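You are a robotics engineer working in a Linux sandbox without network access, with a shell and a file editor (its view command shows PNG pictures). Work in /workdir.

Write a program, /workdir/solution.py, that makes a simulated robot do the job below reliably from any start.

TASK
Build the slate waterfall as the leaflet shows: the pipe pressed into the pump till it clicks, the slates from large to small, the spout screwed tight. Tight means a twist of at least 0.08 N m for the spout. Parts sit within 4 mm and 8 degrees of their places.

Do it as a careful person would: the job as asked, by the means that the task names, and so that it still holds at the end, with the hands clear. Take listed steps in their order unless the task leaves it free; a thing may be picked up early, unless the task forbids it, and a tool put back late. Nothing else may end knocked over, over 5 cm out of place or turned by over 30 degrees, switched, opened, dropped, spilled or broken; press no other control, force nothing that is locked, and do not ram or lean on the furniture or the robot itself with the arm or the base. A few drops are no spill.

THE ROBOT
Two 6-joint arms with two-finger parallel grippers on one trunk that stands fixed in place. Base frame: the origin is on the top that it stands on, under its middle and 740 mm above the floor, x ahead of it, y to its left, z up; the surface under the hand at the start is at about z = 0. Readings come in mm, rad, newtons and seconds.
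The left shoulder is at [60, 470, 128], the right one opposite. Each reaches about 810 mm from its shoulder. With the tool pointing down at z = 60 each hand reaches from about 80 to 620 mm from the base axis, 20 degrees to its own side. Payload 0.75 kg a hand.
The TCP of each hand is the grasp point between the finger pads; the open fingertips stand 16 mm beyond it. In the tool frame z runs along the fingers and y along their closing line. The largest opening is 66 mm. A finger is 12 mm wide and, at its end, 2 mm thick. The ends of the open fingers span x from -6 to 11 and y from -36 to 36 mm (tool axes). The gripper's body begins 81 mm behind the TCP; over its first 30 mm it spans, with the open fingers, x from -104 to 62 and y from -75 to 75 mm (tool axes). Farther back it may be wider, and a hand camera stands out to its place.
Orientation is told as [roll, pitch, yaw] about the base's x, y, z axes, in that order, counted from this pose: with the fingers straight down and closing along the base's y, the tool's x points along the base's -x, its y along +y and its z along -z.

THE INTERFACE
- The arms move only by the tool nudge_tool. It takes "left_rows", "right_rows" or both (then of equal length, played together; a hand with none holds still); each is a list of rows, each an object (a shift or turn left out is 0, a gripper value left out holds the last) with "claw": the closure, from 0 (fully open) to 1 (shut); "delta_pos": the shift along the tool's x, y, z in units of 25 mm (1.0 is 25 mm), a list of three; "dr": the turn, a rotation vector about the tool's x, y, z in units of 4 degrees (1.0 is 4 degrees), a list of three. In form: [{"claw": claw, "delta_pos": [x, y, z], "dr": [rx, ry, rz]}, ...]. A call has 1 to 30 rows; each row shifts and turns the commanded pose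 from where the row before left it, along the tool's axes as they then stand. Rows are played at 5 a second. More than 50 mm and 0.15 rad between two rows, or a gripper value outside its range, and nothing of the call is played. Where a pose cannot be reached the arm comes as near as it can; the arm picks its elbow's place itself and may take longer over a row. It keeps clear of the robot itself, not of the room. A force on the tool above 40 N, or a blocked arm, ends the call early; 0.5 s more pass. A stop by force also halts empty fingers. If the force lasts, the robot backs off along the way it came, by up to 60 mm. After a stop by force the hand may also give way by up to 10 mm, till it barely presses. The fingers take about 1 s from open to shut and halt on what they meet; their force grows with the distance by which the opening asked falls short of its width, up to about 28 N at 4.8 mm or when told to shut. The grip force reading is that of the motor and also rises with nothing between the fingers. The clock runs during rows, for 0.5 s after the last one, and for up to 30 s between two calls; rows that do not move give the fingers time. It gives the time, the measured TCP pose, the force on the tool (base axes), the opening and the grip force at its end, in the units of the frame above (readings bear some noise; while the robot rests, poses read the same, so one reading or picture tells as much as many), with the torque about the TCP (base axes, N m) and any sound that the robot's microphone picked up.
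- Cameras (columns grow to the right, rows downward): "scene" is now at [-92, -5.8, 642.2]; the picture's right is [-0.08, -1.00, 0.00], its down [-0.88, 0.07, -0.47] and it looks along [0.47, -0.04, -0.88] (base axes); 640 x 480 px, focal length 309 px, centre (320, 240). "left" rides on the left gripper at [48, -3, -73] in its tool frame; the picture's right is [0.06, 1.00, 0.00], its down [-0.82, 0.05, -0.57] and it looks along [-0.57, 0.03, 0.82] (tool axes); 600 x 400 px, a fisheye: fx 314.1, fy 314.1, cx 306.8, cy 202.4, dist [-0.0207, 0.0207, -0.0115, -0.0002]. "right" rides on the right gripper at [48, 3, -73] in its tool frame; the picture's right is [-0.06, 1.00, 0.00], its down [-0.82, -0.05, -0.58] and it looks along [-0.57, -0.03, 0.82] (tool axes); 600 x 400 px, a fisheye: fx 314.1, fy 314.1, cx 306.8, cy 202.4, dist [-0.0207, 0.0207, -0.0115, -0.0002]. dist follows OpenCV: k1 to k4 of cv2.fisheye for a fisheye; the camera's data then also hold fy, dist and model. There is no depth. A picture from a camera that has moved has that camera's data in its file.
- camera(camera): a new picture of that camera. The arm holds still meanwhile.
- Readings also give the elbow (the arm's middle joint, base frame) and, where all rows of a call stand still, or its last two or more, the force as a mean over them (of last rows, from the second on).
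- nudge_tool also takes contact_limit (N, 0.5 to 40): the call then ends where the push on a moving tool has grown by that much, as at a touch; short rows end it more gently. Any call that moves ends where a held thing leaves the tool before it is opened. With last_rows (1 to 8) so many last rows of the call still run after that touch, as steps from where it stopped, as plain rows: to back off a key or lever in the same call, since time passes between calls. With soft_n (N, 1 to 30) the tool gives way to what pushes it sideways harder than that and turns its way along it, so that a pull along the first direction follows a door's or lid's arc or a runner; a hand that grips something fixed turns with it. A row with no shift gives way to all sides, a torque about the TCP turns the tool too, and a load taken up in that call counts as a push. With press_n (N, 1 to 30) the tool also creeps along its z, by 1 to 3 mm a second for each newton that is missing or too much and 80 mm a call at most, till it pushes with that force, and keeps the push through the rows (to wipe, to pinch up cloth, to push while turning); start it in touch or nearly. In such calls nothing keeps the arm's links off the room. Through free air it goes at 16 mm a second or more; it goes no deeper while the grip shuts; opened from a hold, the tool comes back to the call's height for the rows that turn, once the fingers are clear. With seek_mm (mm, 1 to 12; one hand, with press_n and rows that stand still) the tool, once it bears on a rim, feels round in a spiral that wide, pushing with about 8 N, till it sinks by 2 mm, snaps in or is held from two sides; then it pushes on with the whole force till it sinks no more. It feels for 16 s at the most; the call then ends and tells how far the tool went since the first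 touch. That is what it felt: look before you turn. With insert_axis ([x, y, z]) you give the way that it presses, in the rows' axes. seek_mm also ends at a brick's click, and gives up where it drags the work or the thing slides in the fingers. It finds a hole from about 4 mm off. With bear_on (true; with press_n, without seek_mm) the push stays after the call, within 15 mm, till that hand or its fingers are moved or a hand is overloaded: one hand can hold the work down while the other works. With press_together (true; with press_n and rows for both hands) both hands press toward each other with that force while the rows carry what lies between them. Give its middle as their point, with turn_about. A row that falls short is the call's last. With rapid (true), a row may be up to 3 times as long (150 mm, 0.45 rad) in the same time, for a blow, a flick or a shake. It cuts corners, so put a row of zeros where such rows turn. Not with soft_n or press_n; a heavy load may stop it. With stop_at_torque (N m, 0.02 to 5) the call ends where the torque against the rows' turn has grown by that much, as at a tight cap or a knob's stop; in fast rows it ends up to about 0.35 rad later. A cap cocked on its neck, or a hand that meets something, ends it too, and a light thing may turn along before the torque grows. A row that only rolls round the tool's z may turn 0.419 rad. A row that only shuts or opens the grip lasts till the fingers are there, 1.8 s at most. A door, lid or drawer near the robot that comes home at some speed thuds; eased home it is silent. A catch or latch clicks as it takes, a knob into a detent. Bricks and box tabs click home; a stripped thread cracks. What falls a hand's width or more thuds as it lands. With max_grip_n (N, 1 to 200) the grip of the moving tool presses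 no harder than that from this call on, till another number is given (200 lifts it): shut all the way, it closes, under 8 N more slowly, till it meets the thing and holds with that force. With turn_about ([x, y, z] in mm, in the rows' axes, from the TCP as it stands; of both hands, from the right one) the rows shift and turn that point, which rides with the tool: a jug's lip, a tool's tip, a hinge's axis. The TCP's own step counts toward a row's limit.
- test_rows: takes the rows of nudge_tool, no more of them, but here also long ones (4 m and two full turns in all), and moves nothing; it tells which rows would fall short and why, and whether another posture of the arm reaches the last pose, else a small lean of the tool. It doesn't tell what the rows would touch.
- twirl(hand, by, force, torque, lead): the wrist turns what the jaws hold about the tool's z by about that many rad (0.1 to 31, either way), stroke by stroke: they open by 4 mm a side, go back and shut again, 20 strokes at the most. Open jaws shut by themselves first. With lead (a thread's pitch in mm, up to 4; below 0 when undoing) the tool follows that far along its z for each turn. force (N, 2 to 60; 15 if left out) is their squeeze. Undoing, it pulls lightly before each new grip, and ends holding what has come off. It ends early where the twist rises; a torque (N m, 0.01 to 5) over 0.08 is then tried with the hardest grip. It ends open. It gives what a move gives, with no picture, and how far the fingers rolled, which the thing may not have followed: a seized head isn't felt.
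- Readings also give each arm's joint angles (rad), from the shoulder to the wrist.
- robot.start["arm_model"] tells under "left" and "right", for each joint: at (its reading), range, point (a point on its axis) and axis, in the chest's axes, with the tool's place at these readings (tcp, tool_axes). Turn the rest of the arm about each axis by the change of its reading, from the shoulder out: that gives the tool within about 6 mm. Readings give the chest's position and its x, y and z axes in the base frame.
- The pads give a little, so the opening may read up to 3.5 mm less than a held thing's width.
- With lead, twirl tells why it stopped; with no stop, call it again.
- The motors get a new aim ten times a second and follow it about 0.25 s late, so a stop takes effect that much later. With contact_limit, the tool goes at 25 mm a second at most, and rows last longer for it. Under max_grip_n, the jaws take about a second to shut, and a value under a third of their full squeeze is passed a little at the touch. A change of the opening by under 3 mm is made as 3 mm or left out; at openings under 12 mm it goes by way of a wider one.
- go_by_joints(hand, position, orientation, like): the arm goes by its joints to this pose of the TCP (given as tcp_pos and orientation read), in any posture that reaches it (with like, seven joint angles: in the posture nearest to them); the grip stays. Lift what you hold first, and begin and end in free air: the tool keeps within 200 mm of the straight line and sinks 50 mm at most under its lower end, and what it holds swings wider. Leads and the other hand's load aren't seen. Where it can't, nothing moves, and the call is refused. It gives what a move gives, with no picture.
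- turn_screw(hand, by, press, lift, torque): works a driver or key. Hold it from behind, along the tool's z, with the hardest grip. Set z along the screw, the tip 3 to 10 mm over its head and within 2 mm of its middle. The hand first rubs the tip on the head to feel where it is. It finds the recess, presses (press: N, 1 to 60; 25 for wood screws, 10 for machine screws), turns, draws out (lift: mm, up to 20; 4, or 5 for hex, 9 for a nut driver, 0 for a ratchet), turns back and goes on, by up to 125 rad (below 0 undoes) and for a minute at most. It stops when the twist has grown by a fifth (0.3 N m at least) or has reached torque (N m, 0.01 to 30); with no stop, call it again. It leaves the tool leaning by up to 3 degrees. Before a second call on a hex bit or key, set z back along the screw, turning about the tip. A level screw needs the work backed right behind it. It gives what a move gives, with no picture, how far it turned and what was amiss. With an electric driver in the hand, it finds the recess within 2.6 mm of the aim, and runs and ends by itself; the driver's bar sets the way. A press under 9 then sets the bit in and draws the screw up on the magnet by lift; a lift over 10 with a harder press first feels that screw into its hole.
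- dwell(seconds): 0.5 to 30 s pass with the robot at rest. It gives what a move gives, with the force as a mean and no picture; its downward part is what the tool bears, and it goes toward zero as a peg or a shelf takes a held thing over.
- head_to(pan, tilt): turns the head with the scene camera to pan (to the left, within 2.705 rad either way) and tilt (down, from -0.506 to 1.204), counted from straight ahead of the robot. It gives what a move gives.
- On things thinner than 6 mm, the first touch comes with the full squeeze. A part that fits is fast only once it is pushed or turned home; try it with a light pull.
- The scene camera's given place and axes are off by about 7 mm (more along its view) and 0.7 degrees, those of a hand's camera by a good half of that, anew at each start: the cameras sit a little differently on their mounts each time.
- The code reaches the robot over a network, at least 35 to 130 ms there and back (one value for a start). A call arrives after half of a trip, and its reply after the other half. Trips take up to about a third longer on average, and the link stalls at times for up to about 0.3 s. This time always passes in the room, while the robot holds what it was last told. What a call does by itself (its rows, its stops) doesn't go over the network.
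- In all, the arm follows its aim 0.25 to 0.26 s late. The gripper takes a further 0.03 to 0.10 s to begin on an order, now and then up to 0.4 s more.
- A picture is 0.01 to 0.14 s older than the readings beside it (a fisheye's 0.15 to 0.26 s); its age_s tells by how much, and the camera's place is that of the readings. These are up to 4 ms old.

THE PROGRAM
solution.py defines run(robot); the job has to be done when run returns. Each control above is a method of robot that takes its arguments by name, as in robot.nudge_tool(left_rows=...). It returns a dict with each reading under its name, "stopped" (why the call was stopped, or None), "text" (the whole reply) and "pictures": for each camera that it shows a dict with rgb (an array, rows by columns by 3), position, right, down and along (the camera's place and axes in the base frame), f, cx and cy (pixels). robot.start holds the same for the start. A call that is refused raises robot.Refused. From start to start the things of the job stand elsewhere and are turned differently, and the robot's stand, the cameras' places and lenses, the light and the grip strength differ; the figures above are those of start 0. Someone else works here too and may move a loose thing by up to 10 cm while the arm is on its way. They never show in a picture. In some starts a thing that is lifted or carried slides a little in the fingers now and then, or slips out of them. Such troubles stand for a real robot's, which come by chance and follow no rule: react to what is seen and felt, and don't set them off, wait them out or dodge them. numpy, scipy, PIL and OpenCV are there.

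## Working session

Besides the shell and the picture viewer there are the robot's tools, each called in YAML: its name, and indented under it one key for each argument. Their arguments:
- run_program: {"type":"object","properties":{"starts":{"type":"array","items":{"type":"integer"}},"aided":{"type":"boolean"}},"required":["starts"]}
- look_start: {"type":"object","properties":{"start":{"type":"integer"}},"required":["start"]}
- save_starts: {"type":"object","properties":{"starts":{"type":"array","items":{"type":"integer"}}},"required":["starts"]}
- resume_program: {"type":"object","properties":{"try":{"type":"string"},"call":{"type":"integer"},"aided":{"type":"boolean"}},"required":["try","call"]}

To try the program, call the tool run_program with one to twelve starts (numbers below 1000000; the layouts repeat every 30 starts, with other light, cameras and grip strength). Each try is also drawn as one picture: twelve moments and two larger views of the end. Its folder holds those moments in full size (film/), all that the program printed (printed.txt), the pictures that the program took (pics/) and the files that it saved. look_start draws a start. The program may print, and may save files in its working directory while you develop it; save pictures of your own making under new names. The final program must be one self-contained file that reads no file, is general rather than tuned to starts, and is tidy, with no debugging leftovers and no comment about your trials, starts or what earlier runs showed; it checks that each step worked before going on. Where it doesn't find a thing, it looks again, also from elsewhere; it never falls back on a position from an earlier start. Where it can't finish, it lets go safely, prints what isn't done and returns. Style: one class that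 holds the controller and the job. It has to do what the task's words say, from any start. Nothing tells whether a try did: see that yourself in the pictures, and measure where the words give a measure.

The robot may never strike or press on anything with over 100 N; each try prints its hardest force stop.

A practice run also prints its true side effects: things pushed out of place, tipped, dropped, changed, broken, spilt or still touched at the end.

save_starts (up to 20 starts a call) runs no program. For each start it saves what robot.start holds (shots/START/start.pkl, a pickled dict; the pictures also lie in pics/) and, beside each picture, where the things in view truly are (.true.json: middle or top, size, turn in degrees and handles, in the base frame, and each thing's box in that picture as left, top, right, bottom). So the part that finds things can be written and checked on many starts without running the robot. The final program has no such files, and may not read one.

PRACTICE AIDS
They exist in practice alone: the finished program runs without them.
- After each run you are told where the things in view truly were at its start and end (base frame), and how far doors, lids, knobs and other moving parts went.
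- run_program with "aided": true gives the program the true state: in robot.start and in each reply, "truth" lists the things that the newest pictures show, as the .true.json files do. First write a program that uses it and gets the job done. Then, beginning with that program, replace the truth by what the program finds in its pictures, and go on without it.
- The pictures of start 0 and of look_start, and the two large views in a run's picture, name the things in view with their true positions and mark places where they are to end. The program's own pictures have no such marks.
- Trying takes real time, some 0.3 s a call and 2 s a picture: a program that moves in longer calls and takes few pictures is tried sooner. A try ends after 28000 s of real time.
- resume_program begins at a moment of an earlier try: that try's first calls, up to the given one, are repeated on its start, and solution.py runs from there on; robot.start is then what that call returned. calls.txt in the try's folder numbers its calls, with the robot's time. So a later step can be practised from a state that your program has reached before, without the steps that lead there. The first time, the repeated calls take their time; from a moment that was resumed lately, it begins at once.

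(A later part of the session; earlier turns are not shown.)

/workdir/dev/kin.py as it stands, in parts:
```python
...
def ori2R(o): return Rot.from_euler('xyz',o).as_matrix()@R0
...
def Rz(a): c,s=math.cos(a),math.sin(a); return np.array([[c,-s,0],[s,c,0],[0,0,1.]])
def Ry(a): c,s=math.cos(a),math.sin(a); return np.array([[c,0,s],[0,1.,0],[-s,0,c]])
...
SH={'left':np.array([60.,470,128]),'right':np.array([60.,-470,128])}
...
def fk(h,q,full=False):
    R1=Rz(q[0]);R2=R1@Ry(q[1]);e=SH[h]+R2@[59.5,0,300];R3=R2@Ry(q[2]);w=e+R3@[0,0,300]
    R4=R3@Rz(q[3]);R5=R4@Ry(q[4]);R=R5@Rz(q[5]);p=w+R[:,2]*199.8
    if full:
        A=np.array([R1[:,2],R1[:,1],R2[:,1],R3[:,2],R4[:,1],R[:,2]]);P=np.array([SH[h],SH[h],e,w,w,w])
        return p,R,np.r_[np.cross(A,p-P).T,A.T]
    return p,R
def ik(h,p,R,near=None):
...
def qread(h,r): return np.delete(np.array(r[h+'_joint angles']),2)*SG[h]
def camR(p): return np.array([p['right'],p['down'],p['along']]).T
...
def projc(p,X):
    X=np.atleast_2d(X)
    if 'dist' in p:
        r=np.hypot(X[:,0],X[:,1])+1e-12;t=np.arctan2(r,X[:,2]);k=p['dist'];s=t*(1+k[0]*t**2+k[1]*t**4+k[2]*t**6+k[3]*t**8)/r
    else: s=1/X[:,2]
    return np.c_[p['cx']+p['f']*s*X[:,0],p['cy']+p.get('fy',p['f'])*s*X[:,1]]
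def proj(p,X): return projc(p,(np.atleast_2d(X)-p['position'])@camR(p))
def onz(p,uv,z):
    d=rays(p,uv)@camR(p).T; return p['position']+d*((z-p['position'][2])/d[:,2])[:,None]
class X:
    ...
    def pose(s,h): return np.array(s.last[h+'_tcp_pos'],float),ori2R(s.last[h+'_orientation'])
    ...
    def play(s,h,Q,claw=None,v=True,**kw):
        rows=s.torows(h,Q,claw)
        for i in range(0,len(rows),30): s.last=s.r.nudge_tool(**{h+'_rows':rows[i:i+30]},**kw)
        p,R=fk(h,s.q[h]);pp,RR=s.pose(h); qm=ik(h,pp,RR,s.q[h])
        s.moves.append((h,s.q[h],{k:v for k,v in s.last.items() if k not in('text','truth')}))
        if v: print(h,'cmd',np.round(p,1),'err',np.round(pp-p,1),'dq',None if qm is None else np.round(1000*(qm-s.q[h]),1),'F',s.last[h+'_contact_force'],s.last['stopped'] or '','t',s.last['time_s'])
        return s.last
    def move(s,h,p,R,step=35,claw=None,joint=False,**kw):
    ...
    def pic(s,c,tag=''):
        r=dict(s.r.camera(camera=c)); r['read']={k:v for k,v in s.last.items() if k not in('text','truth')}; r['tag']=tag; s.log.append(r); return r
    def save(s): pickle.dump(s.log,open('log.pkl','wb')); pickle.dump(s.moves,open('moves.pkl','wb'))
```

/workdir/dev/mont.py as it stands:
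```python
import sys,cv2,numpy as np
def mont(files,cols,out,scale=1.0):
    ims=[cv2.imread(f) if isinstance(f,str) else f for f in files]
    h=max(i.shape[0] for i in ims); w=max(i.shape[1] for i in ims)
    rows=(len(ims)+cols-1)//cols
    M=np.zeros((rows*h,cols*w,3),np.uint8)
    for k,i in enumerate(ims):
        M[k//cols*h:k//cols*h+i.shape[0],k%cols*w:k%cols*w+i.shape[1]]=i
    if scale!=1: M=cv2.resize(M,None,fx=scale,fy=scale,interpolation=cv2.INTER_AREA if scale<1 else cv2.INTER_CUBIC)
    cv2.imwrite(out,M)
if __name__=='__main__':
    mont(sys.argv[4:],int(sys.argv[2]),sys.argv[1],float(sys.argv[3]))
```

run_program:
  starts: [0,22,27]
  aided: true

```text
start 0: the program ran to its end; ended at 114 s after 122 calls; force stops 0; side effects: none; picture: runs/006_start0/film.png
truly, at the start (base frame, mm): waterfall basin middle [178.0, 9.0, 28.0], turned 2.0 degrees; cordless pump middle [396.0, 75.0, 17.0], turned -100.0 degrees; filter jacket middle [35.0, 168.0, 13.0], turned -119.0 degrees; basin deck middle [334.0, 295.0, 11.0], turned -90.0 degrees; largest slate middle [189.0, -203.0, 5.0], turned -84.0 degrees; spacer middle [347.0, -129.0, 7.0], turned -92.0 degrees; large slate middle [414.0, -182.0, 5.0], turned -84.0 degrees; spacer middle [355.0, -453.0, 7.0], turned 47.0 degrees; middle slate middle [386.0, -47.0, 5.0], turned 47.0 degrees; spacer middle [357.0, -303.0, 7.0], turned -123.0 degrees; small slate middle [31.0, -131.0, 5.0], turned -117.0 degrees; spacer middle [438.0, -363.0, 7.0], turned -86.0 degrees; smallest slate middle [276.0, -313.0, 5.0], turned 160.0 degrees; plant cup middle [161.0, -342.0, 33.0], turned -166.0 degrees; plant cup middle [349.0, -509.0, 33.0], turned -8.0 degrees; riser pipe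 middle [158.0, 322.0, 84.0], turned -101.0 degrees
truly, at the end (base frame, mm): waterfall basin middle [178.0, 9.0, 28.0], turned 2.0 degrees; cordless pump middle [396.0, 75.0, 17.0], turned -100.0 degrees; filter jacket middle [35.0, 168.0, 13.0], turned -119.0 degrees; basin deck middle [334.0, 295.0, 11.0], turned -90.0 degrees; largest slate middle [189.0, -203.0, 5.0], turned -84.0 degrees; spacer middle [347.0, -129.0, 7.0], turned -92.0 degrees; large slate middle [414.0, -182.0, 5.0], turned -84.0 degrees; spacer middle [355.0, -453.0, 7.0], turned 47.0 degrees; middle slate middle [386.0, -47.0, 5.0], turned 47.0 degrees; spacer middle [357.0, -303.0, 7.0], turned -123.0 degrees; small slate middle [31.0, -131.0, 5.0], turned -117.0 degrees; spacer middle [438.0, -363.0, 7.0], turned -86.0 degrees; smallest slate middle [276.0, -313.0, 5.0], turned 160.0 degrees; plant cup middle [161.0, -342.0, 33.0], turned -166.0 degrees; plant cup middle [349.0, -509.0, 33.0], turned -8.0 degrees; riser pipe middle [158.0, 322.0, 84.0], turned -101.0 degrees

start 22: the program ran to its end; ended at 130 s after 122 calls; force stops 0; side effects: none; picture: runs/006_start22/film.png
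truly, at the start (base frame, mm): waterfall basin middle [306.0, 61.0, 28.0], turned 10.0 degrees; cordless pump middle [278.0, 439.0, 17.0], turned -151.0 degrees; filter jacket middle [221.0, 261.0, 13.0], turned 76.0 degrees; basin deck middle [443.0, 357.0, 11.0], turned -74.0 degrees; largest slate middle [37.0, -189.0, 5.0], turned 86.0 degrees; spacer middle [447.0, -404.0, 7.0], turned 106.0 degrees; large slate middle [408.0, -188.0, 5.0], turned -115.0 degrees; spacer middle [478.0, -303.0, 7.0], turned -92.0 degrees; middle slate middle [201.0, -169.0, 5.0], turned -85.0 degrees; spacer middle [583.0, -442.0, 7.0], turned 94.0 degrees; small slate middle [212.0, -383.0, 5.0], turned -118.0 degrees; spacer middle [426.0, -450.0, 7.0], turned -94.0 degrees; smallest slate middle [293.0, -258.0, 5.0], turned 80.0 degrees; plant cup middle [507.0, -243.0, 33.0], turned -57.0 degrees; plant cup middle [318.0, -506.0, 33.0], turned 162.0 degrees; riser pipe middle [196.0, 356.0, 84.0], turned -112.0 degrees
truly, at the end (base frame, mm): waterfall basin middle [306.0, 61.0, 28.0], turned 10.0 degrees; cordless pump middle [278.0, 439.0, 17.0], turned -151.0 degrees; filter jacket middle [221.0, 261.0, 13.0], turned 76.0 degrees; basin deck middle [443.0, 357.0, 11.0], turned -74.0 degrees; largest slate middle [37.0, -189.0, 5.0], turned 86.0 degrees; spacer middle [447.0, -404.0, 7.0], turned 106.0 degrees; large slate middle [408.0, -188.0, 5.0], turned -115.0 degrees; spacer middle [478.0, -303.0, 7.0], turned -92.0 degrees; middle slate middle [201.0, -169.0, 5.0], turned -85.0 degrees; spacer middle [583.0, -442.0, 7.0], turned 94.0 degrees; small slate middle [212.0, -383.0, 5.0], turned -118.0 degrees; spacer middle [426.0, -450.0, 7.0], turned -94.0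 degrees; smallest slate middle [293.0, -258.0, 5.0], turned 80.0 degrees; plant cup middle [507.0, -243.0, 33.0], turned -57.0 degrees; plant cup middle [318.0, -506.0, 33.0], turned 162.0 degrees; riser pipe middle [196.0, 356.0, 84.0], turned -112.0 degrees

start 27: the program ran to its end; ended at 117 s after 122 calls; force stops 0; side effects: none; picture: runs/006_start27/film.png
truly, at the start (base frame, mm): waterfall basin middle [247.0, -31.0, 28.0], turned -3.0 degrees; cordless pump middle [421.0, 80.0, 17.0], turned 89.0 degrees; filter jacket middle [219.0, 371.0, 13.0], turned -143.0 degrees; basin deck middle [377.0, 305.0, 11.0], turned -88.0 degrees; largest slate middle [120.0, -180.0, 5.0], turned -10.0 degrees; spacer middle [467.0, -400.0, 7.0], turned 117.0 degrees; large slate middle [444.0, -108.0, 5.0], turned -84.0 degrees; spacer middle [233.0, -280.0, 7.0], turned 16.0 degrees; middle slate middle [323.0, -201.0, 5.0], turned 172.0 degrees; spacer middle [390.0, -290.0, 7.0], turned 171.0 degrees; small slate middle [475.0, -485.0, 5.0], turned -151.0 degrees; spacer middle [336.0, -440.0, 7.0], turned -174.0 degrees; smallest slate middle [461.0, -317.0, 5.0], turned 79.0 degrees; plant cup middle [240.0, -413.0, 33.0], turned -154.0 degrees; plant cup middle [391.0, -398.0, 33.0], turned -137.0 degrees; riser pipe middle [247.0, 262.0, 84.0], turned -103.0 degrees
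truly, at the end (base frame, mm): waterfall basin middle [247.0, -31.0, 28.0], turned -3.0 degrees; cordless pump middle [421.0, 80.0, 17.0], turned 89.0 degrees; filter jacket middle [219.0, 371.0, 13.0], turned -143.0 degrees; basin deck middle [377.0, 305.0, 11.0], turned -88.0 degrees; largest slate middle [120.0, -180.0, 5.0], turned -10.0 degrees; spacer middle [467.0, -400.0, 7.0], turned 117.0 degrees; large slate middle [444.0, -108.0, 5.0], turned -84.0 degrees; spacer middle [233.0, -280.0, 7.0], turned 16.0 degrees; middle slate middle [323.0, -201.0, 5.0], turned 172.0 degrees; spacer middle [390.0, -290.0, 7.0], turned 171.0 degrees; small slate middle [475.0, -485.0, 5.0], turned -151.0 degrees; spacer middle [336.0, -440.0, 7.0], turned -174.0 degrees; smallest slate middle [461.0, -317.0, 5.0], turned 79.0 degrees; plant cup middle [240.0, -413.0, 33.0], turned -154.0 degrees; plant cup middle [391.0, -398.0, 33.0], turned -137.0 degrees; riser pipe middle [247.0, 262.0, 84.0], turned -103.0 degrees
```

```bash
cd /workdir; cat > dev/t3.py <<'E'
import sys; sys.path.insert(0,'dev')
from kin import *
from mont import mont
ims=[]
for s in (0,22,27):
  L=pickle.load(open(f'runs/006_start{s}/log.pkl','rb'))
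  D=[t for t in L[0]['truth'] if t['name']=='basin deck'][0]
  for i in (0,8,16,24):
    p=L[i]['pictures']['left']
    u,v=np.meshgrid(np.arange(-130,130,0.65),np.arange(-100,100,0.65))
    Xw=np.c_[u.ravel(),-v.ravel(),np.full(u.size,3)]@Rz(math.radians(D['yaw'])).T+[*D['centre'][:2],0]
    m=proj(p,Xw).reshape(*u.shape,2).astype(np.float32)
    im=cv2.remap(p['rgb'][:,:,::-1],m[...,0],m[...,1],cv2.INTER_CUBIC)
    cv2.rectangle(im,(40,40),(360,268),(0,0,255))
    ims.append(im)
mont(ims,4,'view/a.png')
E
python3 dev/t3.py
```

```text
(no output)
```

View /workdir/view/a.png

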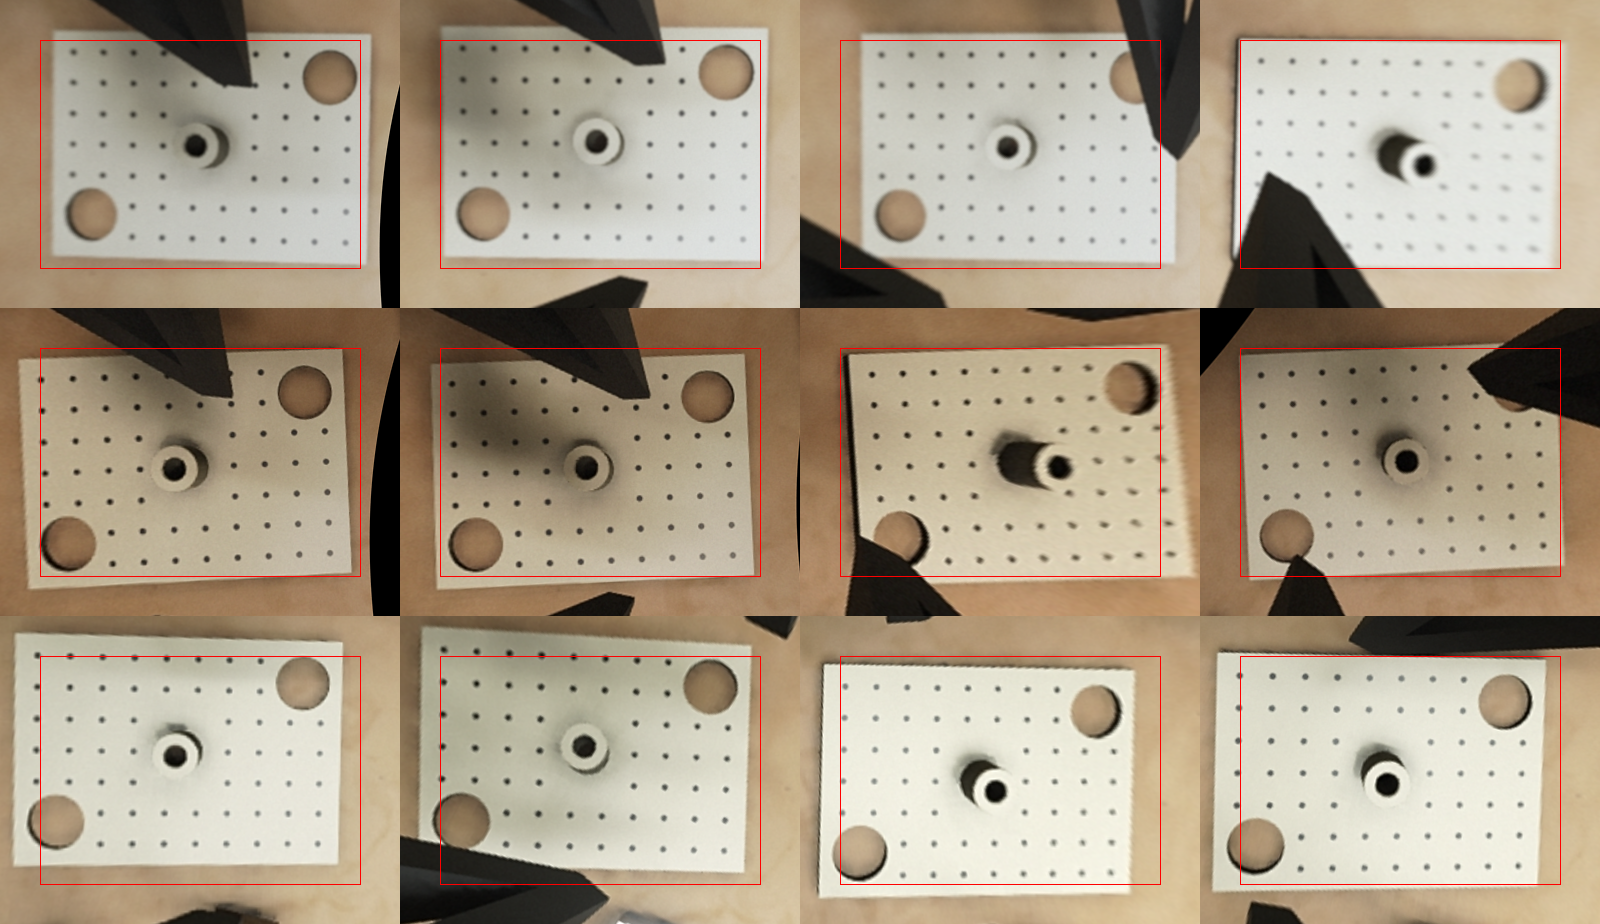

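```bash
cd /workdir; cat > dev/pnpdeck.py <<'E'
import sys; sys.path.insert(0,'dev')
from kin import *
from scipy.optimize import least_squares
from scipy.spatial import cKDTree
G=np.array([(x,y,3.) for x in range(-90,91,20) for y in range(-60,61,20) if math.hypot(x,y)>24 and math.hypot(abs(x)-78,y*np.sign(x)-46)>24])
def dots(p):
    g=cv2.cvtColor(p['rgb'],cv2.COLOR_RGB2GRAY).astype(np.float32)
    a=cv2.GaussianBlur(g,(0,0),1.2); b=cv2.medianBlur(g.astype(np.uint8),13).astype(np.float32)
    d=(b-a)/(b+20); mx=cv2.dilate(d,np.ones((7,7)))
    out=[]
    for v,u in zip(*np.nonzero((d==mx)&(d>0.1)&(b>70))):
        if u<6 or v<6 or u>593 or v>393: continue
        w=d[v-5:v+6,u-5:u+6]; ring=np.r_[w[0],w[-1],w[:,0],w[:,-1]]
        if ring.max()>0.45*d[v,u]: continue
        w=np.clip(w-0.3*d[v,u],0,None); yy,xx=np.mgrid[-5:6,-5:6]
        out.append((u+(w*xx).sum()/w.sum(),v+(w*yy).sum()/w.sum()))
    return np.array(out)
def solve(p,D):
    U=dots(p); RD=Rz(math.radians(D['yaw'])); c=np.array([*D['centre'][:2],0]); GW=G@RD.T+c
    if len(U)<15: return None
    P=((onz(p,U,3)-c)@RD)[:,:2]; k=(abs(P[:,0])<135)&(abs(P[:,1])<105); U=U[k];P=P[k]
    if len(U)<15: return None
    tr=cKDTree(G[:,:2]); best=[]
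    for a in np.radians(np.arange(-6,6.1,1.5)):
      for sc in (0.95,1,1.05):
        Q=sc*P@Rz(a)[:2,:2].T; off=np.stack(np.meshgrid(np.arange(-34,35,2.),np.arange(-34,35,2.)),-1).reshape(-1,2)
        dd=tr.query((Q[None]+off[:,None]).reshape(-1,2))[0].reshape(len(off),-1); scv=np.exp(-dd**2/18).sum(1); j=scv.argmax(); best.append((scv[j],Q+off[j]))
    Q=max(best,key=lambda b:b[0])[1]; dd,ii=tr.query(Q); k=dd<5
    Rc=Rot.from_matrix(camR(p)).as_matrix(); x=np.zeros(6)
    f=lambda x,W:projc(p,(W-p['position']-x[:3])@(Rot.from_rotvec(x[3:]).as_matrix()@Rc))
    for it in range(3):
        x=least_squares(lambda x:(f(x,GW[ii[k]])-U[k]).ravel(),x,loss='soft_l1',x_scale=[1,1,1,.005,.005,.005]).x
        dd,ii=cKDTree(f(x,GW)).query(U); k=dd<2
    if k.sum()<20 or k.sum()<0.8*len(U): return None
    return dict(U=U[k],G=G[ii[k]],x=x,rms=np.sqrt((dd[k]**2).mean()))
if __name__=='__main__':
  np.set_printoptions(precision=2,suppress=True,linewidth=170)
  for d in sys.argv[1:]:
    L=pickle.load(open(d+'/log.pkl','rb')); out=[]
    D=[t for l in L for t in l['truth'] if t['name']=='basin deck'][0]
    for i,l in enumerate(L):
        h,p=list(l['pictures'].items())[0]; r=solve(p,D)
        if r is None: continue
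        r['pic']={k:v for k,v in p.items() if k!='rgb'}; r['read']=l['read']; r['h']=h; out.append(r)
        if i<12:
            tp=np.array(l['read'][h+'_tcp_pos']); e=r['x'][:3]+np.cross(r['x'][3:],tp-p['position'])
            print(i,len(r['U']),round(r['rms'],2),'q',qread(h,l['read']),'dcam',r['x'][:3],'dtcp',e,'rot',np.degrees(r['x'][3:]))
    print(d,len(out)); pickle.dump((D,out),open(d+'/pnp.pkl','wb'))
E
python3 dev/pnpdeck.py runs/006_start{0,22,27}
```

```text
0 53 0.2 q [-0.66  0.09  1.8  -0.12  1.37 -2.08] dcam [ 0.72  0.46 -2.97] dtcp [-1.48  2.08 -1.68] rot [1.42 0.97 1.2 ]
1 56 0.12 q [-0.68  0.26  1.57 -0.15  1.59 -1.52] dcam [ 0.52  1.07 -2.38] dtcp [-1.18  3.72 -1.07] rot [1.91 0.68 1.1 ]
2 56 0.1 q [-0.58  0.06  1.77 -0.32  1.41 -1.53] dcam [ 0.55  0.62 -3.25] dtcp [-1.69  2.95 -2.66] rot [1.56 1.3  0.81]
3 56 0.1 q [-0.45  0.08  1.58 -0.34  1.56 -1.9 ] dcam [-0.53  0.07 -3.59] dtcp [-2.95  1.9  -2.56] rot [1.44 1.42 0.85]
4 55 0.1 q [-1.06  0.19  1.56  0.17  1.52 -2.55] dcam [ 1.75  1.28 -2.76] dtcp [-0.13  2.68 -1.61] rot [ 1.06 -0.04  1.8 ]
5 56 0.1 q [-0.6  -0.25  2.01 -0.2   1.04 -2.19] dcam [ 0.96 -0.07 -4.15] dtcp [-1.59  1.04 -4.12] rot [0.66 1.5  0.96]
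6 56 0.1 q [-0.7   0.17  1.66 -0.13  1.46 -1.71] dcam [ 0.49  0.98 -2.9 ] dtcp [-1.42  3.32 -1.81] rot [1.64 0.78 1.2 ]
7 56 0.1 q [-0.65  0.35  1.18 -0.25  1.71 -2.08] dcam [-0.02  0.65 -3.89] dtcp [-2.22  2.62 -2.6 ] rot [1.64 1.05 1.2 ]
8 54 0.11 q [-0.5  -0.13  2.12 -0.36  1.03 -1.81] dcam [-0.   -0.54 -3.77] dtcp [-2.6   0.68 -3.49] rot [0.82 1.61 0.63]
9 56 0.17 q [-0.41 -0.48  2.13 -0.41  1.47 -0.93] dcam [ 0.62  1.75 -2.79] dtcp [-1.56  4.1  -3.66] rot [1.39 1.55 0.7 ]
10 56 0.09 q [-0.42 -0.45  2.13 -0.42  1.24 -1.28] dcam [ 0.73  0.36 -3.31] dtcp [-1.93  2.16 -4.19] rot [1.04 1.84 0.62]
11 53 0.1 q [-0.43  0.19  1.74 -0.4   1.52 -1.43] dcam [ 0.23  0.43 -2.78] dtcp [-2.13  2.78 -1.69] rot [1.71 1.49 0.49]
runs/006_start0 40
0 55 0.33 q [-0.34  0.35  1.44 -0.12  1.48 -2.05] dcam [ 0.56 -3.68  2.01] dtcp [ 2.6  -4.55  0.89] rot [-1.41 -0.27 -2.37]
1 55 0.09 q [-0.39  0.52  1.16 -0.16  1.74 -1.53] dcam [-1.68 -2.88  2.18] dtcp [ 0.21 -4.79  0.96] rot [-1.65 -0.12 -2.36]
2 56 0.1 q [-0.23 -0.09  2.08 -0.46  0.95 -1.21] dcam [-2.63 -1.87  2.9 ] dtcp [-0.3  -2.92  3.47] rot [-0.07 -1.3  -2.15]
3 56 0.1 q [-0.28  0.27  1.49 -0.33  1.48 -1.55] dcam [-1.29 -1.86  3.16] dtcp [ 1.01 -3.5   2.57] rot [-1.24 -0.9  -2.33]
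4 49 0.16 q [-0.48  0.24  1.55  0.07  1.67 -0.56] dcam [-4.09 -0.82  1.55] dtcp [-3.76 -3.53  0.9 ] rot [-1.11  0.45 -2.43]
5 56 0.1 q [-0.42  0.42  1.29 -0.13  1.58 -1.69] dcam [-1.19 -3.16  2.75] dtcp [ 0.82 -4.92  1.7 ] rot [-1.42 -0.17 -2.43]
6 56 0.09 q [-0.37  0.72  0.56 -0.28  1.95 -2.15] dcam [-0.21 -2.07  2.51] dtcp [ 1.98 -3.09  1.46] rot [-1.47 -0.6  -2.5 ]
7 52 0.14 q [-1.07  0.12  1.86  0.54  1.2  -2.37] dcam [-3.78 -5.67 -0.08] dtcp [-2.7  -7.27 -0.99] rot [ 0.17  1.32 -2.12]
8 53 0.13 q [-0.22  0.11  1.85 -0.36  1.06 -1.83] dcam [-0.12 -2.14  3.11] dtcp [ 2.37 -2.72  2.76] rot [-0.58 -1.16 -2.26]
9 56 0.1 q [-0.14 -0.22  1.92 -0.42  1.42 -0.92] dcam [-3.83 -1.3   2.62] dtcp [-1.69 -3.01  3.23] rot [-0.42 -1.35 -2.28]
10 56 0.09 q [-0.19 -0.18  1.91 -0.42  1.19 -1.31] dcam [-2.6  -1.87  3.01] dtcp [-0.3  -2.99  3.58] rot [-0.07 -1.27 -2.24]
11 53 0.11 q [-0.73  0.09  1.65  0.19  1.58 -1.31] dcam [-4.42 -3.19  1.14] dtcp [-3.55 -5.61 -0.12] rot [-0.75  0.99 -2.4 ]
runs/006_start22 40
0 56 0.09 q [-0.36  0.22  1.4  -0.35  1.6  -1.92] dcam [-4.61  6.59  1.94] dtcp [-6.77  0.98  0.73] rot [-3.64  1.12  1.27]
1 55 0.1 q [-0.5  -0.13  1.89 -0.21  1.04 -2.17] dcam [-3.65  4.89 -0.79] dtcp [-6.32 -0.28 -2.24] rot [-3.6   1.42  1.59]
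2 56 0.1 q [-0.56  0.48  0.98 -0.26  1.78 -2.11] dcam [-4.37  8.16  2.12] dtcp [-7.39  3.13  0.46] rot [-3.51  1.84  0.82]
3 56 0.09 q [-0.33 -0.36  2.04 -0.41  1.44 -0.92] dcam [-1.11  5.62 -0.98] dtcp [-2.53  1.52 -1.45] rot [-3.32  1.    1.34]
4 56 0.08 q [-0.35 -0.33  2.04 -0.41  1.21 -1.28] dcam [-2.05  5.83 -0.61] dtcp [-3.72  1.63 -1.56] rot [-3.44  1.04  1.41]
5 56 0.09 q [-0.46  0.4   1.19 -0.3   1.75 -1.89] dcam [-3.7   7.89  2.41] dtcp [-6.57  2.57  0.81] rot [-3.59  1.56  1.24]
6 56 0.11 q [-0.6   0.43  1.04 -0.19  1.94 -1.76] dcam [-3.13  9.42  2.8 ] dtcp [-6.41  5.03  0.42] rot [-3.31  2.01  0.86]
7 56 0.08 q [-0.43  0.41  1.23 -0.43  1.83 -1.52] dcam [-2.13  9.88  2.79] dtcp [-4.83  4.49  1.79] rot [-3.5   1.5   1.34]
8 56 0.09 q [-0.44 -0.15  1.9  -0.35  1.29 -1.32] dcam [-1.92  6.34 -0.01] dtcp [-4.23  2.03 -1.26] rot [-3.38  1.36  1.55]
9 56 0.1 q [-0.14 -0.3   2.06 -0.52  1.47 -0.84] dcam [-0.83  5.9  -1.17] dtcp [-1.28  1.58 -1.02] rot [-3.31  0.4   1.6 ]
10 47 0.16 q [-0.24  0.17  1.43 -0.23  2.02  0.1 ] dcam [ 3.27  7.53 -6.16] dtcp [ 2.82  3.01 -4.91] rot [-3.14  0.59  0.99]
11 55 0.11 q [-0.28 -0.15  1.89  0.09  1.49  1.06] dcam [ 3.49  0.25 -7.24] dtcp [ 4.19 -3.75 -5.21] rot [-3.13  0.24  1.55]
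runs/006_start27 40
```

```bash
cd /workdir; cat > dev/fitm.py <<'E'
import sys; sys.path.insert(0,'dev')
from kin import *
from scipy.optimize import least_squares
np.set_printoptions(precision=2,suppress=True,linewidth=190)
def load(d):
    D,O=pickle.load(open(d+'/pnp.pkl','rb')); M=pickle.load(open(d+'/moves.pkl','rb')); cmd={m[2]['time_s']:m[1] for m in M}
    for o in O:
        h=o['h'];r=o['read'];p=o['pic']; tp=np.array(r[h+'_tcp_pos']);R=ori2R(r[h+'_orientation'])
        o['q']=ik(h,tp,R,qread(h,r)); o['dq']=cmd[r['time_s']]-o['q']
        Rc=Rot.from_matrix(camR(p)).as_matrix(); o['mt']=R.T@(p['position']-tp); o['mR']=R.T@Rc
        o['Ct']=p['position']+o['x'][:3]; o['CR']=Rot.from_rotvec(o['x'][3:]).as_matrix()@Rc
    return D,O
def grav(h,q):
    p,R,J=fk(h,q,True); A=J[3:].T; R1=Rz(q[0]); e=SH[h]+R1@Ry(q[1])@[59.5,0,300]; w=p-199.8*R[:,2]
    P=[SH[h],SH[h],e,w,w,w]
    ms=[(1,0.79,SH[h]+R1@Ry(q[1])@[20,0,206]),(2,0.32,e+(w-e)*0.35),(3,0.41,e+(w-e)*0.84),(4,0.115,w+47*R[:,2]),(5,0.6,w+R@[-10,0,105])]
    t=np.zeros(6)
    for j in range(6):
        for k,m,c in ms:
            if k>=j: t[j]+=A[j]@np.cross((c-P[j])/1000,[0,0,-9.81*m])
    return t
def run(d,use,v=True):
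    D,O=load(d); mt=np.mean([o['mt'] for o in O],0); mR=Rot.from_matrix([o['mR'] for o in O]).mean().as_matrix()
    for o in O: o['g']=grav(o['h'],o['q'])
    c=np.array([*D['centre'][:2],0])
    names=dict(off=6,cam=6,deck=4,flex=6,bl=6,bd=6,base=6,scale=6,mot=6,len=3)
    sl={};n=0
    for k in use: sl[k]=slice(n,n+names[k]); n+=names[k]
    def res(x,raw=False):
        g=lambda k:x[sl[k]] if k in sl else np.zeros(names[k]); out=[]
        for o in O:
            q=o['q']+np.radians(g('off')+g('flex')*o['g']+g('bl')*np.tanh(o['g']/0.05)+g('bd')*np.tanh(o['dq']/0.004)+g('scale')*o['q']+g('mot')*o['dq']*100)
            p,R=fk(o['h'],q); p=p+g('len')[0]*(Rz(q[0])@Ry(q[1]))[:,2]+g('len')[1]*(Rz(q[0])@Ry(q[1]+q[2]))[:,2]
            C=p+R@(mt+g('cam')[:3]); RC=R@Rot.from_rotvec(np.radians(g('cam')[3:])).as_matrix()@mR
            B=Rot.from_rotvec(np.radians(g('base')[3:])).as_matrix(); C=SH[o['h']]+B@(C-SH[o['h']])+g('base')[:3]; RC=B@RC
            Rd=Rz(math.radians(g('deck')[3])); Ct=c+Rd@(o['Ct']-c)+g('deck')[:3]; Rt=Rd@o['CR']
            # error at the deck, as the camera sees it
            dr=Rot.from_matrix(Rt@RC.T).as_rotvec(); out.append(np.r_[Ct-C+np.cross(dr,c-C)*0.6,np.degrees(dr)*2])
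        out=np.array(out)
        if raw: return out
        return np.r_[out.ravel(),x*0.03,g('deck')*0.6]
    x=least_squares(res,np.zeros(n)).x; r=res(x,True)
    print(d,use,'rms mm',r[:,:3].std(0),'deg',r[:,3:].std(0)/2)
    if v: print('   ',{k:np.round(x[s],2).tolist() for k,s in sl.items()})
    return O,r
if __name__=='__main__':
  for d in sys.argv[1:]:
    for use in (['off','cam','deck'],['off','cam','deck','flex'],['off','cam','deck','flex','bl'],['off','cam','deck','flex','bl','bd'],['off','cam','deck','flex','bl','base'],['off','cam','deck','flex','bl','scale']): run(d,use)
E
python3 dev/fitm.py runs/006_start{0,22,27}
```

```text
runs/006_start0 ['off', 'cam', 'deck'] rms mm [0.13 0.16 0.18] deg [0.05 0.06 0.06]
    {'off': [-0.07, 0.29, -0.42, 0.7, 1.29, -0.48], 'cam': [-0.16, 1.04, 0.65, -0.36, 0.11, -1.34], 'deck': [-1.82, 1.13, 2.22, 0.14]}
runs/006_start0 ['off', 'cam', 'deck', 'flex'] rms mm [0.13 0.15 0.16] deg [0.06 0.08 0.05]
    {'off': [-0.06, 0.44, -0.79, 0.68, 1.34, -0.49], 'cam': [-0.33, 1.02, 1.74, -0.38, 0.12, -1.32], 'deck': [-1.59, 0.99, 1.16, 0.13], 'flex': [-0.0, -0.02, 0.08, 0.36, 0.24, 2.39]}
runs/006_start0 ['off', 'cam', 'deck', 'flex', 'bl'] rms mm [0.13 0.15 0.16] deg [0.06 0.08 0.05]
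    {'off': [-0.06, 0.22, -0.39, 0.68, 1.34, -0.49], 'cam': [-0.33, 1.02, 1.74, -0.38, 0.12, -1.32], 'deck': [-1.59, 0.99, 1.15, 0.13], 'flex': [0.0, -0.02, 0.08, 0.41, 0.29, 0.02], 'bl': [-0.0, 0.22, -0.39, -0.01, -0.01, 0.13]}
runs/006_start0 ['off', 'cam', 'deck', 'flex', 'bl', 'bd'] rms mm [0.14 0.15 0.15] deg [0.06 0.07 0.05]
    {'off': [-0.06, 0.21, -0.45, 0.68, 1.32, -0.48], 'cam': [-0.34, 1.03, 1.73, -0.38, 0.12, -1.33], 'deck': [-1.59, 0.98, 1.08, 0.12], 'flex': [0.0, -0.01, 0.12, 0.38, 0.21, 0.08], 'bl': [0.0, 0.21, -0.45, -0.01, -0.0, 0.14], 'bd': [0.0, -0.01, -0.0, 0.01, 0.01, -0.01]}
runs/006_start0 ['off', 'cam', 'deck', 'flex', 'bl', 'base'] rms mm [0.12 0.12 0.12] deg [0.05 0.06 0.04]
    {'off': [-0.12, 0.01, -0.27, 0.72, 1.44, -0.54], 'cam': [-0.07, 0.98, 0.35, -0.35, 0.09, -1.35], 'deck': [-0.01, 0.0, 0.01, 0.01], 'flex': [-0.0, 0.0, 0.01, 0.05, -0.08, 0.05], 'bl': [0.0, 0.01, -0.27, -0.0, 0.0, 0.05], 'base': [2.51, -0.44, -3.39, 0.02, 0.18, -0.13]}
runs/006_start0 ['off', 'cam', 'deck', 'flex', 'bl', 'scale'] rms mm [0.14 0.14 0.16] deg [0.06 0.08 0.05]
    {'off': [-0.17, 0.88, -1.05, 0.67, 1.01, -0.48], 'cam': [-0.35, 1.04, 1.49, -0.38, 0.06, -1.33], 'deck': [-0.93, 0.56, 0.65, 0.13], 'flex': [0.0, -0.29, 0.4, 1.48, -0.2, 0.22], 'bl': [-0.0, 0.88, -1.05, -0.01, -0.0, -0.0], 'scale': [-0.2, 1.54, 0.12, 0.68, 0.11, -0.04]}
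runs/006_start22 ['off', 'cam', 'deck'] rms mm [0.19 0.2  0.23] deg [0.08 0.07 0.05]
    {'off': [0.12, 0.12, -0.2, -0.39, -0.55, 1.42], 'cam': [4.17, -0.43, -3.44, -0.38, 0.23, 1.56], 'deck': [2.56, -0.73, 2.44, -0.26]}
runs/006_start22 ['off', 'cam', 'deck', 'flex'] rms mm [0.2  0.18 0.23] deg [0.06 0.08 0.05]
    {'off': [0.13, 0.03, -0.33, -0.41, -0.51, 1.42], 'cam': [4.1, -0.41, -2.56, -0.38, 0.24, 1.56], 'deck': [2.32, -0.65, 1.74, -0.26], 'flex': [-0.0, 0.01, 0.04, 0.48, 0.23, 0.14]}
runs/006_start22 ['off', 'cam', 'deck', 'flex', 'bl'] rms mm [0.2  0.18 0.23] deg [0.06 0.08 0.05]
    {'off': [0.13, 0.02, -0.17, -0.41, -0.51, 1.43], 'cam': [4.1, -0.41, -2.56, -0.38, 0.24, 1.56], 'deck': [2.33, -0.65, 1.74, -0.26], 'flex': [-0.0, 0.01, 0.05, 0.51, 0.26, 0.46], 'bl': [0.0, 0.02, -0.17, -0.0, -0.0, -0.02]}
runs/006_start22 ['off', 'cam', 'deck', 'flex', 'bl', 'bd'] rms mm [0.22 0.17 0.22] deg [0.06 0.08 0.05]
    {'off': [0.16, -0.0, -0.15, -0.38, -0.51, 1.42], 'cam': [4.11, -0.42, -2.5, -0.38, 0.24, 1.57], 'deck': [2.27, -0.64, 1.7, -0.25], 'flex': [0.0, 0.01, 0.03, 0.57, 0.31, 0.45], 'bl': [0.0, -0.0, -0.15, -0.01, -0.01, -0.0], 'bd': [0.03, -0.02, -0.01, -0.04, -0.02, 0.01]}
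runs/006_start22 ['off', 'cam', 'deck', 'flex', 'bl', 'base'] rms mm [0.16 0.15 0.17] deg [0.04 0.05 0.04]
    {'off': [0.16, -0.2, -0.07, -0.35, -0.38, 1.36], 'cam': [4.32, -0.5, -4.02, -0.39, 0.18, 1.56], 'deck': [0.01, 0.0, 0.01, -0.03], 'flex': [-0.0, 0.0, -0.06, -0.17, -0.09, 0.26], 'bl': [0.0, -0.2, -0.07, 0.01, -0.01, -0.05], 'base': [-2.92, -0.77, -4.19, 0.0, 0.44, 0.16]}
runs/006_start22 ['off', 'cam', 'deck', 'flex', 'bl', 'scale'] rms mm [0.19 0.16 0.21] deg [0.06 0.06 0.07]
    {'off': [0.19, -0.01, 0.05, -0.41, -0.9, 1.43], 'cam': [3.84, -0.39, -1.98, -0.38, 0.2, 1.57], 'deck': [1.54, -0.42, 1.34, -0.25], 'flex': [0.0, -0.02, -0.07, 1.53, 0.85, 0.48], 'bl': [0.0, -0.01, 0.05, -0.01, -0.01, 0.01], 'scale': [0.21, 0.31, 0.07, 0.59, 0.28, 0.02]}
runs/006_start27 ['off', 'cam', 'deck'] rms mm [0.19 0.2  0.36] deg [0.09 0.06 0.08]
    {'off': [1.38, -0.02, 0.07, -3.36, -0.49, 2.03], 'cam': [-2.4, 4.7, 1.81, -0.29, 0.21, -1.77], 'deck': [2.27, -1.22, 1.85, 0.09]}
runs/006_start27 ['off', 'cam', 'deck', 'flex'] rms mm [0.23 0.17 0.25] deg [0.08 0.07 0.06]
    {'off': [1.47, -0.1, 1.24, -3.47, -0.36, 2.03], 'cam': [-2.5, 4.71, 2.6, -0.3, 0.26, -1.77], 'deck': [1.9, -1.02, 1.52, 0.17], 'flex': [-0.0, -0.0, -0.35, 0.68, 0.48, 1.65]}
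runs/006_start27 ['off', 'cam', 'deck', 'flex', 'bl'] rms mm [0.23 0.17 0.25] deg [0.08 0.07 0.06]
    {'off': [1.47, -0.05, 0.6, -3.47, -0.36, 2.03], 'cam': [-2.5, 4.71, 2.62, -0.3, 0.26, -1.77], 'deck': [1.88, -1.01, 1.52, 0.17], 'flex': [0.0, 0.0, -0.34, 0.83, 0.56, 0.35], 'bl': [0.0, -0.05, 0.6, -0.02, -0.02, 0.07]}
runs/006_start27 ['off', 'cam', 'deck', 'flex', 'bl', 'bd'] rms mm [0.22 0.16 0.24] deg [0.08 0.07 0.06]
    {'off': [1.46, -0.06, 0.56, -3.57, -0.35, 2.01], 'cam': [-2.52, 4.69, 2.65, -0.29, 0.26, -1.76], 'deck': [1.86, -1.0, 1.49, 0.18], 'flex': [-0.0, 0.0, -0.31, 0.86, 0.55, 0.27], 'bl': [-0.0, -0.06, 0.56, -0.03, -0.01, 0.08], 'bd': [-0.02, -0.0, -0.02, 0.08, -0.02, -0.01]}
runs/006_start27 ['off', 'cam', 'deck', 'flex', 'bl', 'base'] rms mm [0.12 0.11 0.16] deg [0.04 0.05 0.04]
    {'off': [0.61, -0.16, 0.03, -3.22, -0.25, 1.87], 'cam': [-2.48, 4.5, 1.37, -0.3, 0.21, -1.76], 'deck': [0.01, -0.0, 0.01, 0.01], 'flex': [0.0, -0.0, -0.09, -0.24, -0.04, 0.08], 'bl': [0.0, -0.16, 0.03, 0.01, -0.01, -0.01], 'base': [-2.41, 1.86, -3.67, -0.14, 0.41, 0.6]}
runs/006_start27 ['off', 'cam', 'deck', 'flex', 'bl', 'scale'] rms mm [0.19 0.18 0.24] deg [0.06 0.07 0.06]
    {'off': [1.48, 0.22, 0.36, -3.5, -0.68, 2.01], 'cam': [-2.72, 4.68, 2.72, -0.3, 0.18, -1.76], 'deck': [1.88, -1.01, 1.24, 0.19], 'flex': [0.0, -0.13, -0.23, 2.96, 0.56, 0.31], 'bl': [-0.0, 0.22, 0.36, -0.03, -0.0, -0.0], 'scale': [-0.01, 0.78, 0.08, 1.24, 0.19, -0.01]}
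```

```bash
cd /workdir; cat dev/kin.py > solution.py; cat >> solution.py <<'E'
CAM={'left':np.array([48,-3,-73.]),'right':np.array([48,3,-73.])}
def run(robot):
    x=X(robot); T=robot.start['truth']
    x.move('left',[250,380,280],ori2R([0,0,0]),v=False)
    h='right'
    def look(h,T,R,d):
        al=R@[-0.57,0,0.82]
        if x.move(h,np.array(T)-al*d-R@CAM[h],R,joint=True,v=False): x.play(h,[x.q[h]]*2,v=False); x.pic(h)
    look(h,[480,-75,62],ori2R([0,-0.65,0]),170)
    look(h,[480,-75,62],ori2R([0,-0.65,0]),135)
    x.move(h,[330,-150,160],ori2R([0,0,0]),v=False)
    for P in ([347,-129,7],[355,-222,7],[189,-203,5],[161,-342,45],[178,9,0],[396,75,17]):
        az=math.atan2(P[1]+470,P[0]-60); hz=1.5 if P[2] in(0,45) else 1
        look(h,P,Rz(az)@ori2R([0,0.35 if P[1]<0 else 0,0]),150*hz)
        look(h,P,Rz(az)@ori2R([0,-0.45,0]),170*hz)
        p,R=x.pose(h); x.move(h,[p[0],p[1],170],R,v=False)
    for P,R in (([250,-50,150],Rz(1.1)@ori2R([0,-0.45,0])),([250,-350,120],ori2R([0,0,0]))):
        x.move(h,P,R,v=False); q0=x.q[h].copy()
        for a in list(range(0,45,5))+list(range(35,-45,-5))+[-40,-40,-40,-40,0,0,0,40,40,38,42,43,44,45,46]:
            x.play(h,[q0+a/1000],v=False)
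    h='left'
    for P in ([158,322,20],[158,322,150],[35,168,13],[334,295,10]):
        az=math.atan2(P[1]-470,P[0]-60)
        p,R=x.pose(h); x.move(h,[p[0],p[1],260],R,v=False)
        if P[0]==158:
            x.move(h,[290,330,260],Rz(-2.6)@ori2R([0,-0.1,0]),v=False,joint=True)
            look(h,P,Rz(-2.6)@ori2R([0,-0.1,0]),230 if P[2]<100 else 170)
        else:
            x.move(h,[P[0]+20,P[1],260],Rz(az)@ori2R([0,0,0]),v=False,joint=True)
            look(h,P,Rz(az)@ori2R([0,0.3,0]),170); look(h,P,Rz(az)@ori2R([0,-0.25,0]),170)
    x.save()
E
```

```text
(no output)
```

run_program:
  starts: [0]
  aided: true

```text
start 0: the program ran to its end; ended at 143 s after 152 calls; force stops 0; side effects: none; picture: runs/007_start0/film.png
truly, at the start (base frame, mm): waterfall basin middle [178.0, 9.0, 28.0], turned 2.0 degrees; cordless pump middle [396.0, 75.0, 17.0], turned -100.0 degrees; filter jacket middle [35.0, 168.0, 13.0], turned -119.0 degrees; basin deck middle [334.0, 295.0, 11.0], turned -90.0 degrees; largest slate middle [189.0, -203.0, 5.0], turned -84.0 degrees; spacer middle [347.0, -129.0, 7.0], turned -92.0 degrees; large slate middle [414.0, -182.0, 5.0], turned -84.0 degrees; spacer middle [355.0, -453.0, 7.0], turned 47.0 degrees; middle slate middle [386.0, -47.0, 5.0], turned 47.0 degrees; spacer middle [357.0, -303.0, 7.0], turned -123.0 degrees; small slate middle [31.0, -131.0, 5.0], turned -117.0 degrees; spacer middle [438.0, -363.0, 7.0], turned -86.0 degrees; smallest slate middle [276.0, -313.0, 5.0], turned 160.0 degrees; plant cup middle [161.0, -342.0, 33.0], turned -166.0 degrees; plant cup middle [349.0, -509.0, 33.0], turned -8.0 degrees; riser pipe middle [158.0, 322.0, 84.0], turned -101.0 degrees
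truly, at the end (base frame, mm): waterfall basin middle [178.0, 9.0, 28.0], turned 2.0 degrees; cordless pump middle [396.0, 75.0, 17.0], turned -100.0 degrees; filter jacket middle [35.0, 168.0, 13.0], turned -119.0 degrees; basin deck middle [334.0, 295.0, 11.0], turned -90.0 degrees; largest slate middle [189.0, -203.0, 5.0], turned -84.0 degrees; spacer middle [347.0, -129.0, 7.0], turned -92.0 degrees; large slate middle [414.0, -182.0, 5.0], turned -84.0 degrees; spacer middle [355.0, -453.0, 7.0], turned 47.0 degrees; middle slate middle [386.0, -47.0, 5.0], turned 47.0 degrees; spacer middle [357.0, -303.0, 7.0], turned -123.0 degrees; small slate middle [31.0, -131.0, 5.0], turned -117.0 degrees; spacer middle [438.0, -363.0, 7.0], turned -86.0 degrees; smallest slate middle [276.0, -313.0, 5.0], turned 160.0 degrees; plant cup middle [161.0, -342.0, 33.0], turned -166.0 degrees; riser pipe middle [158.0, 322.0, 84.0], turned -101.0 degrees; spout middle [336.0, -222.0, 15.0], turned 57.0 degrees
UNREACHABLE right [  72.38501688 -459.14717877  125.20695588] [-2.19643362 -1.03719972  2.6971213   0.01970394  1.93125495 -3.09646005]
UNREACHABLE right [378.87389698  41.50452874  67.        ] None
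```

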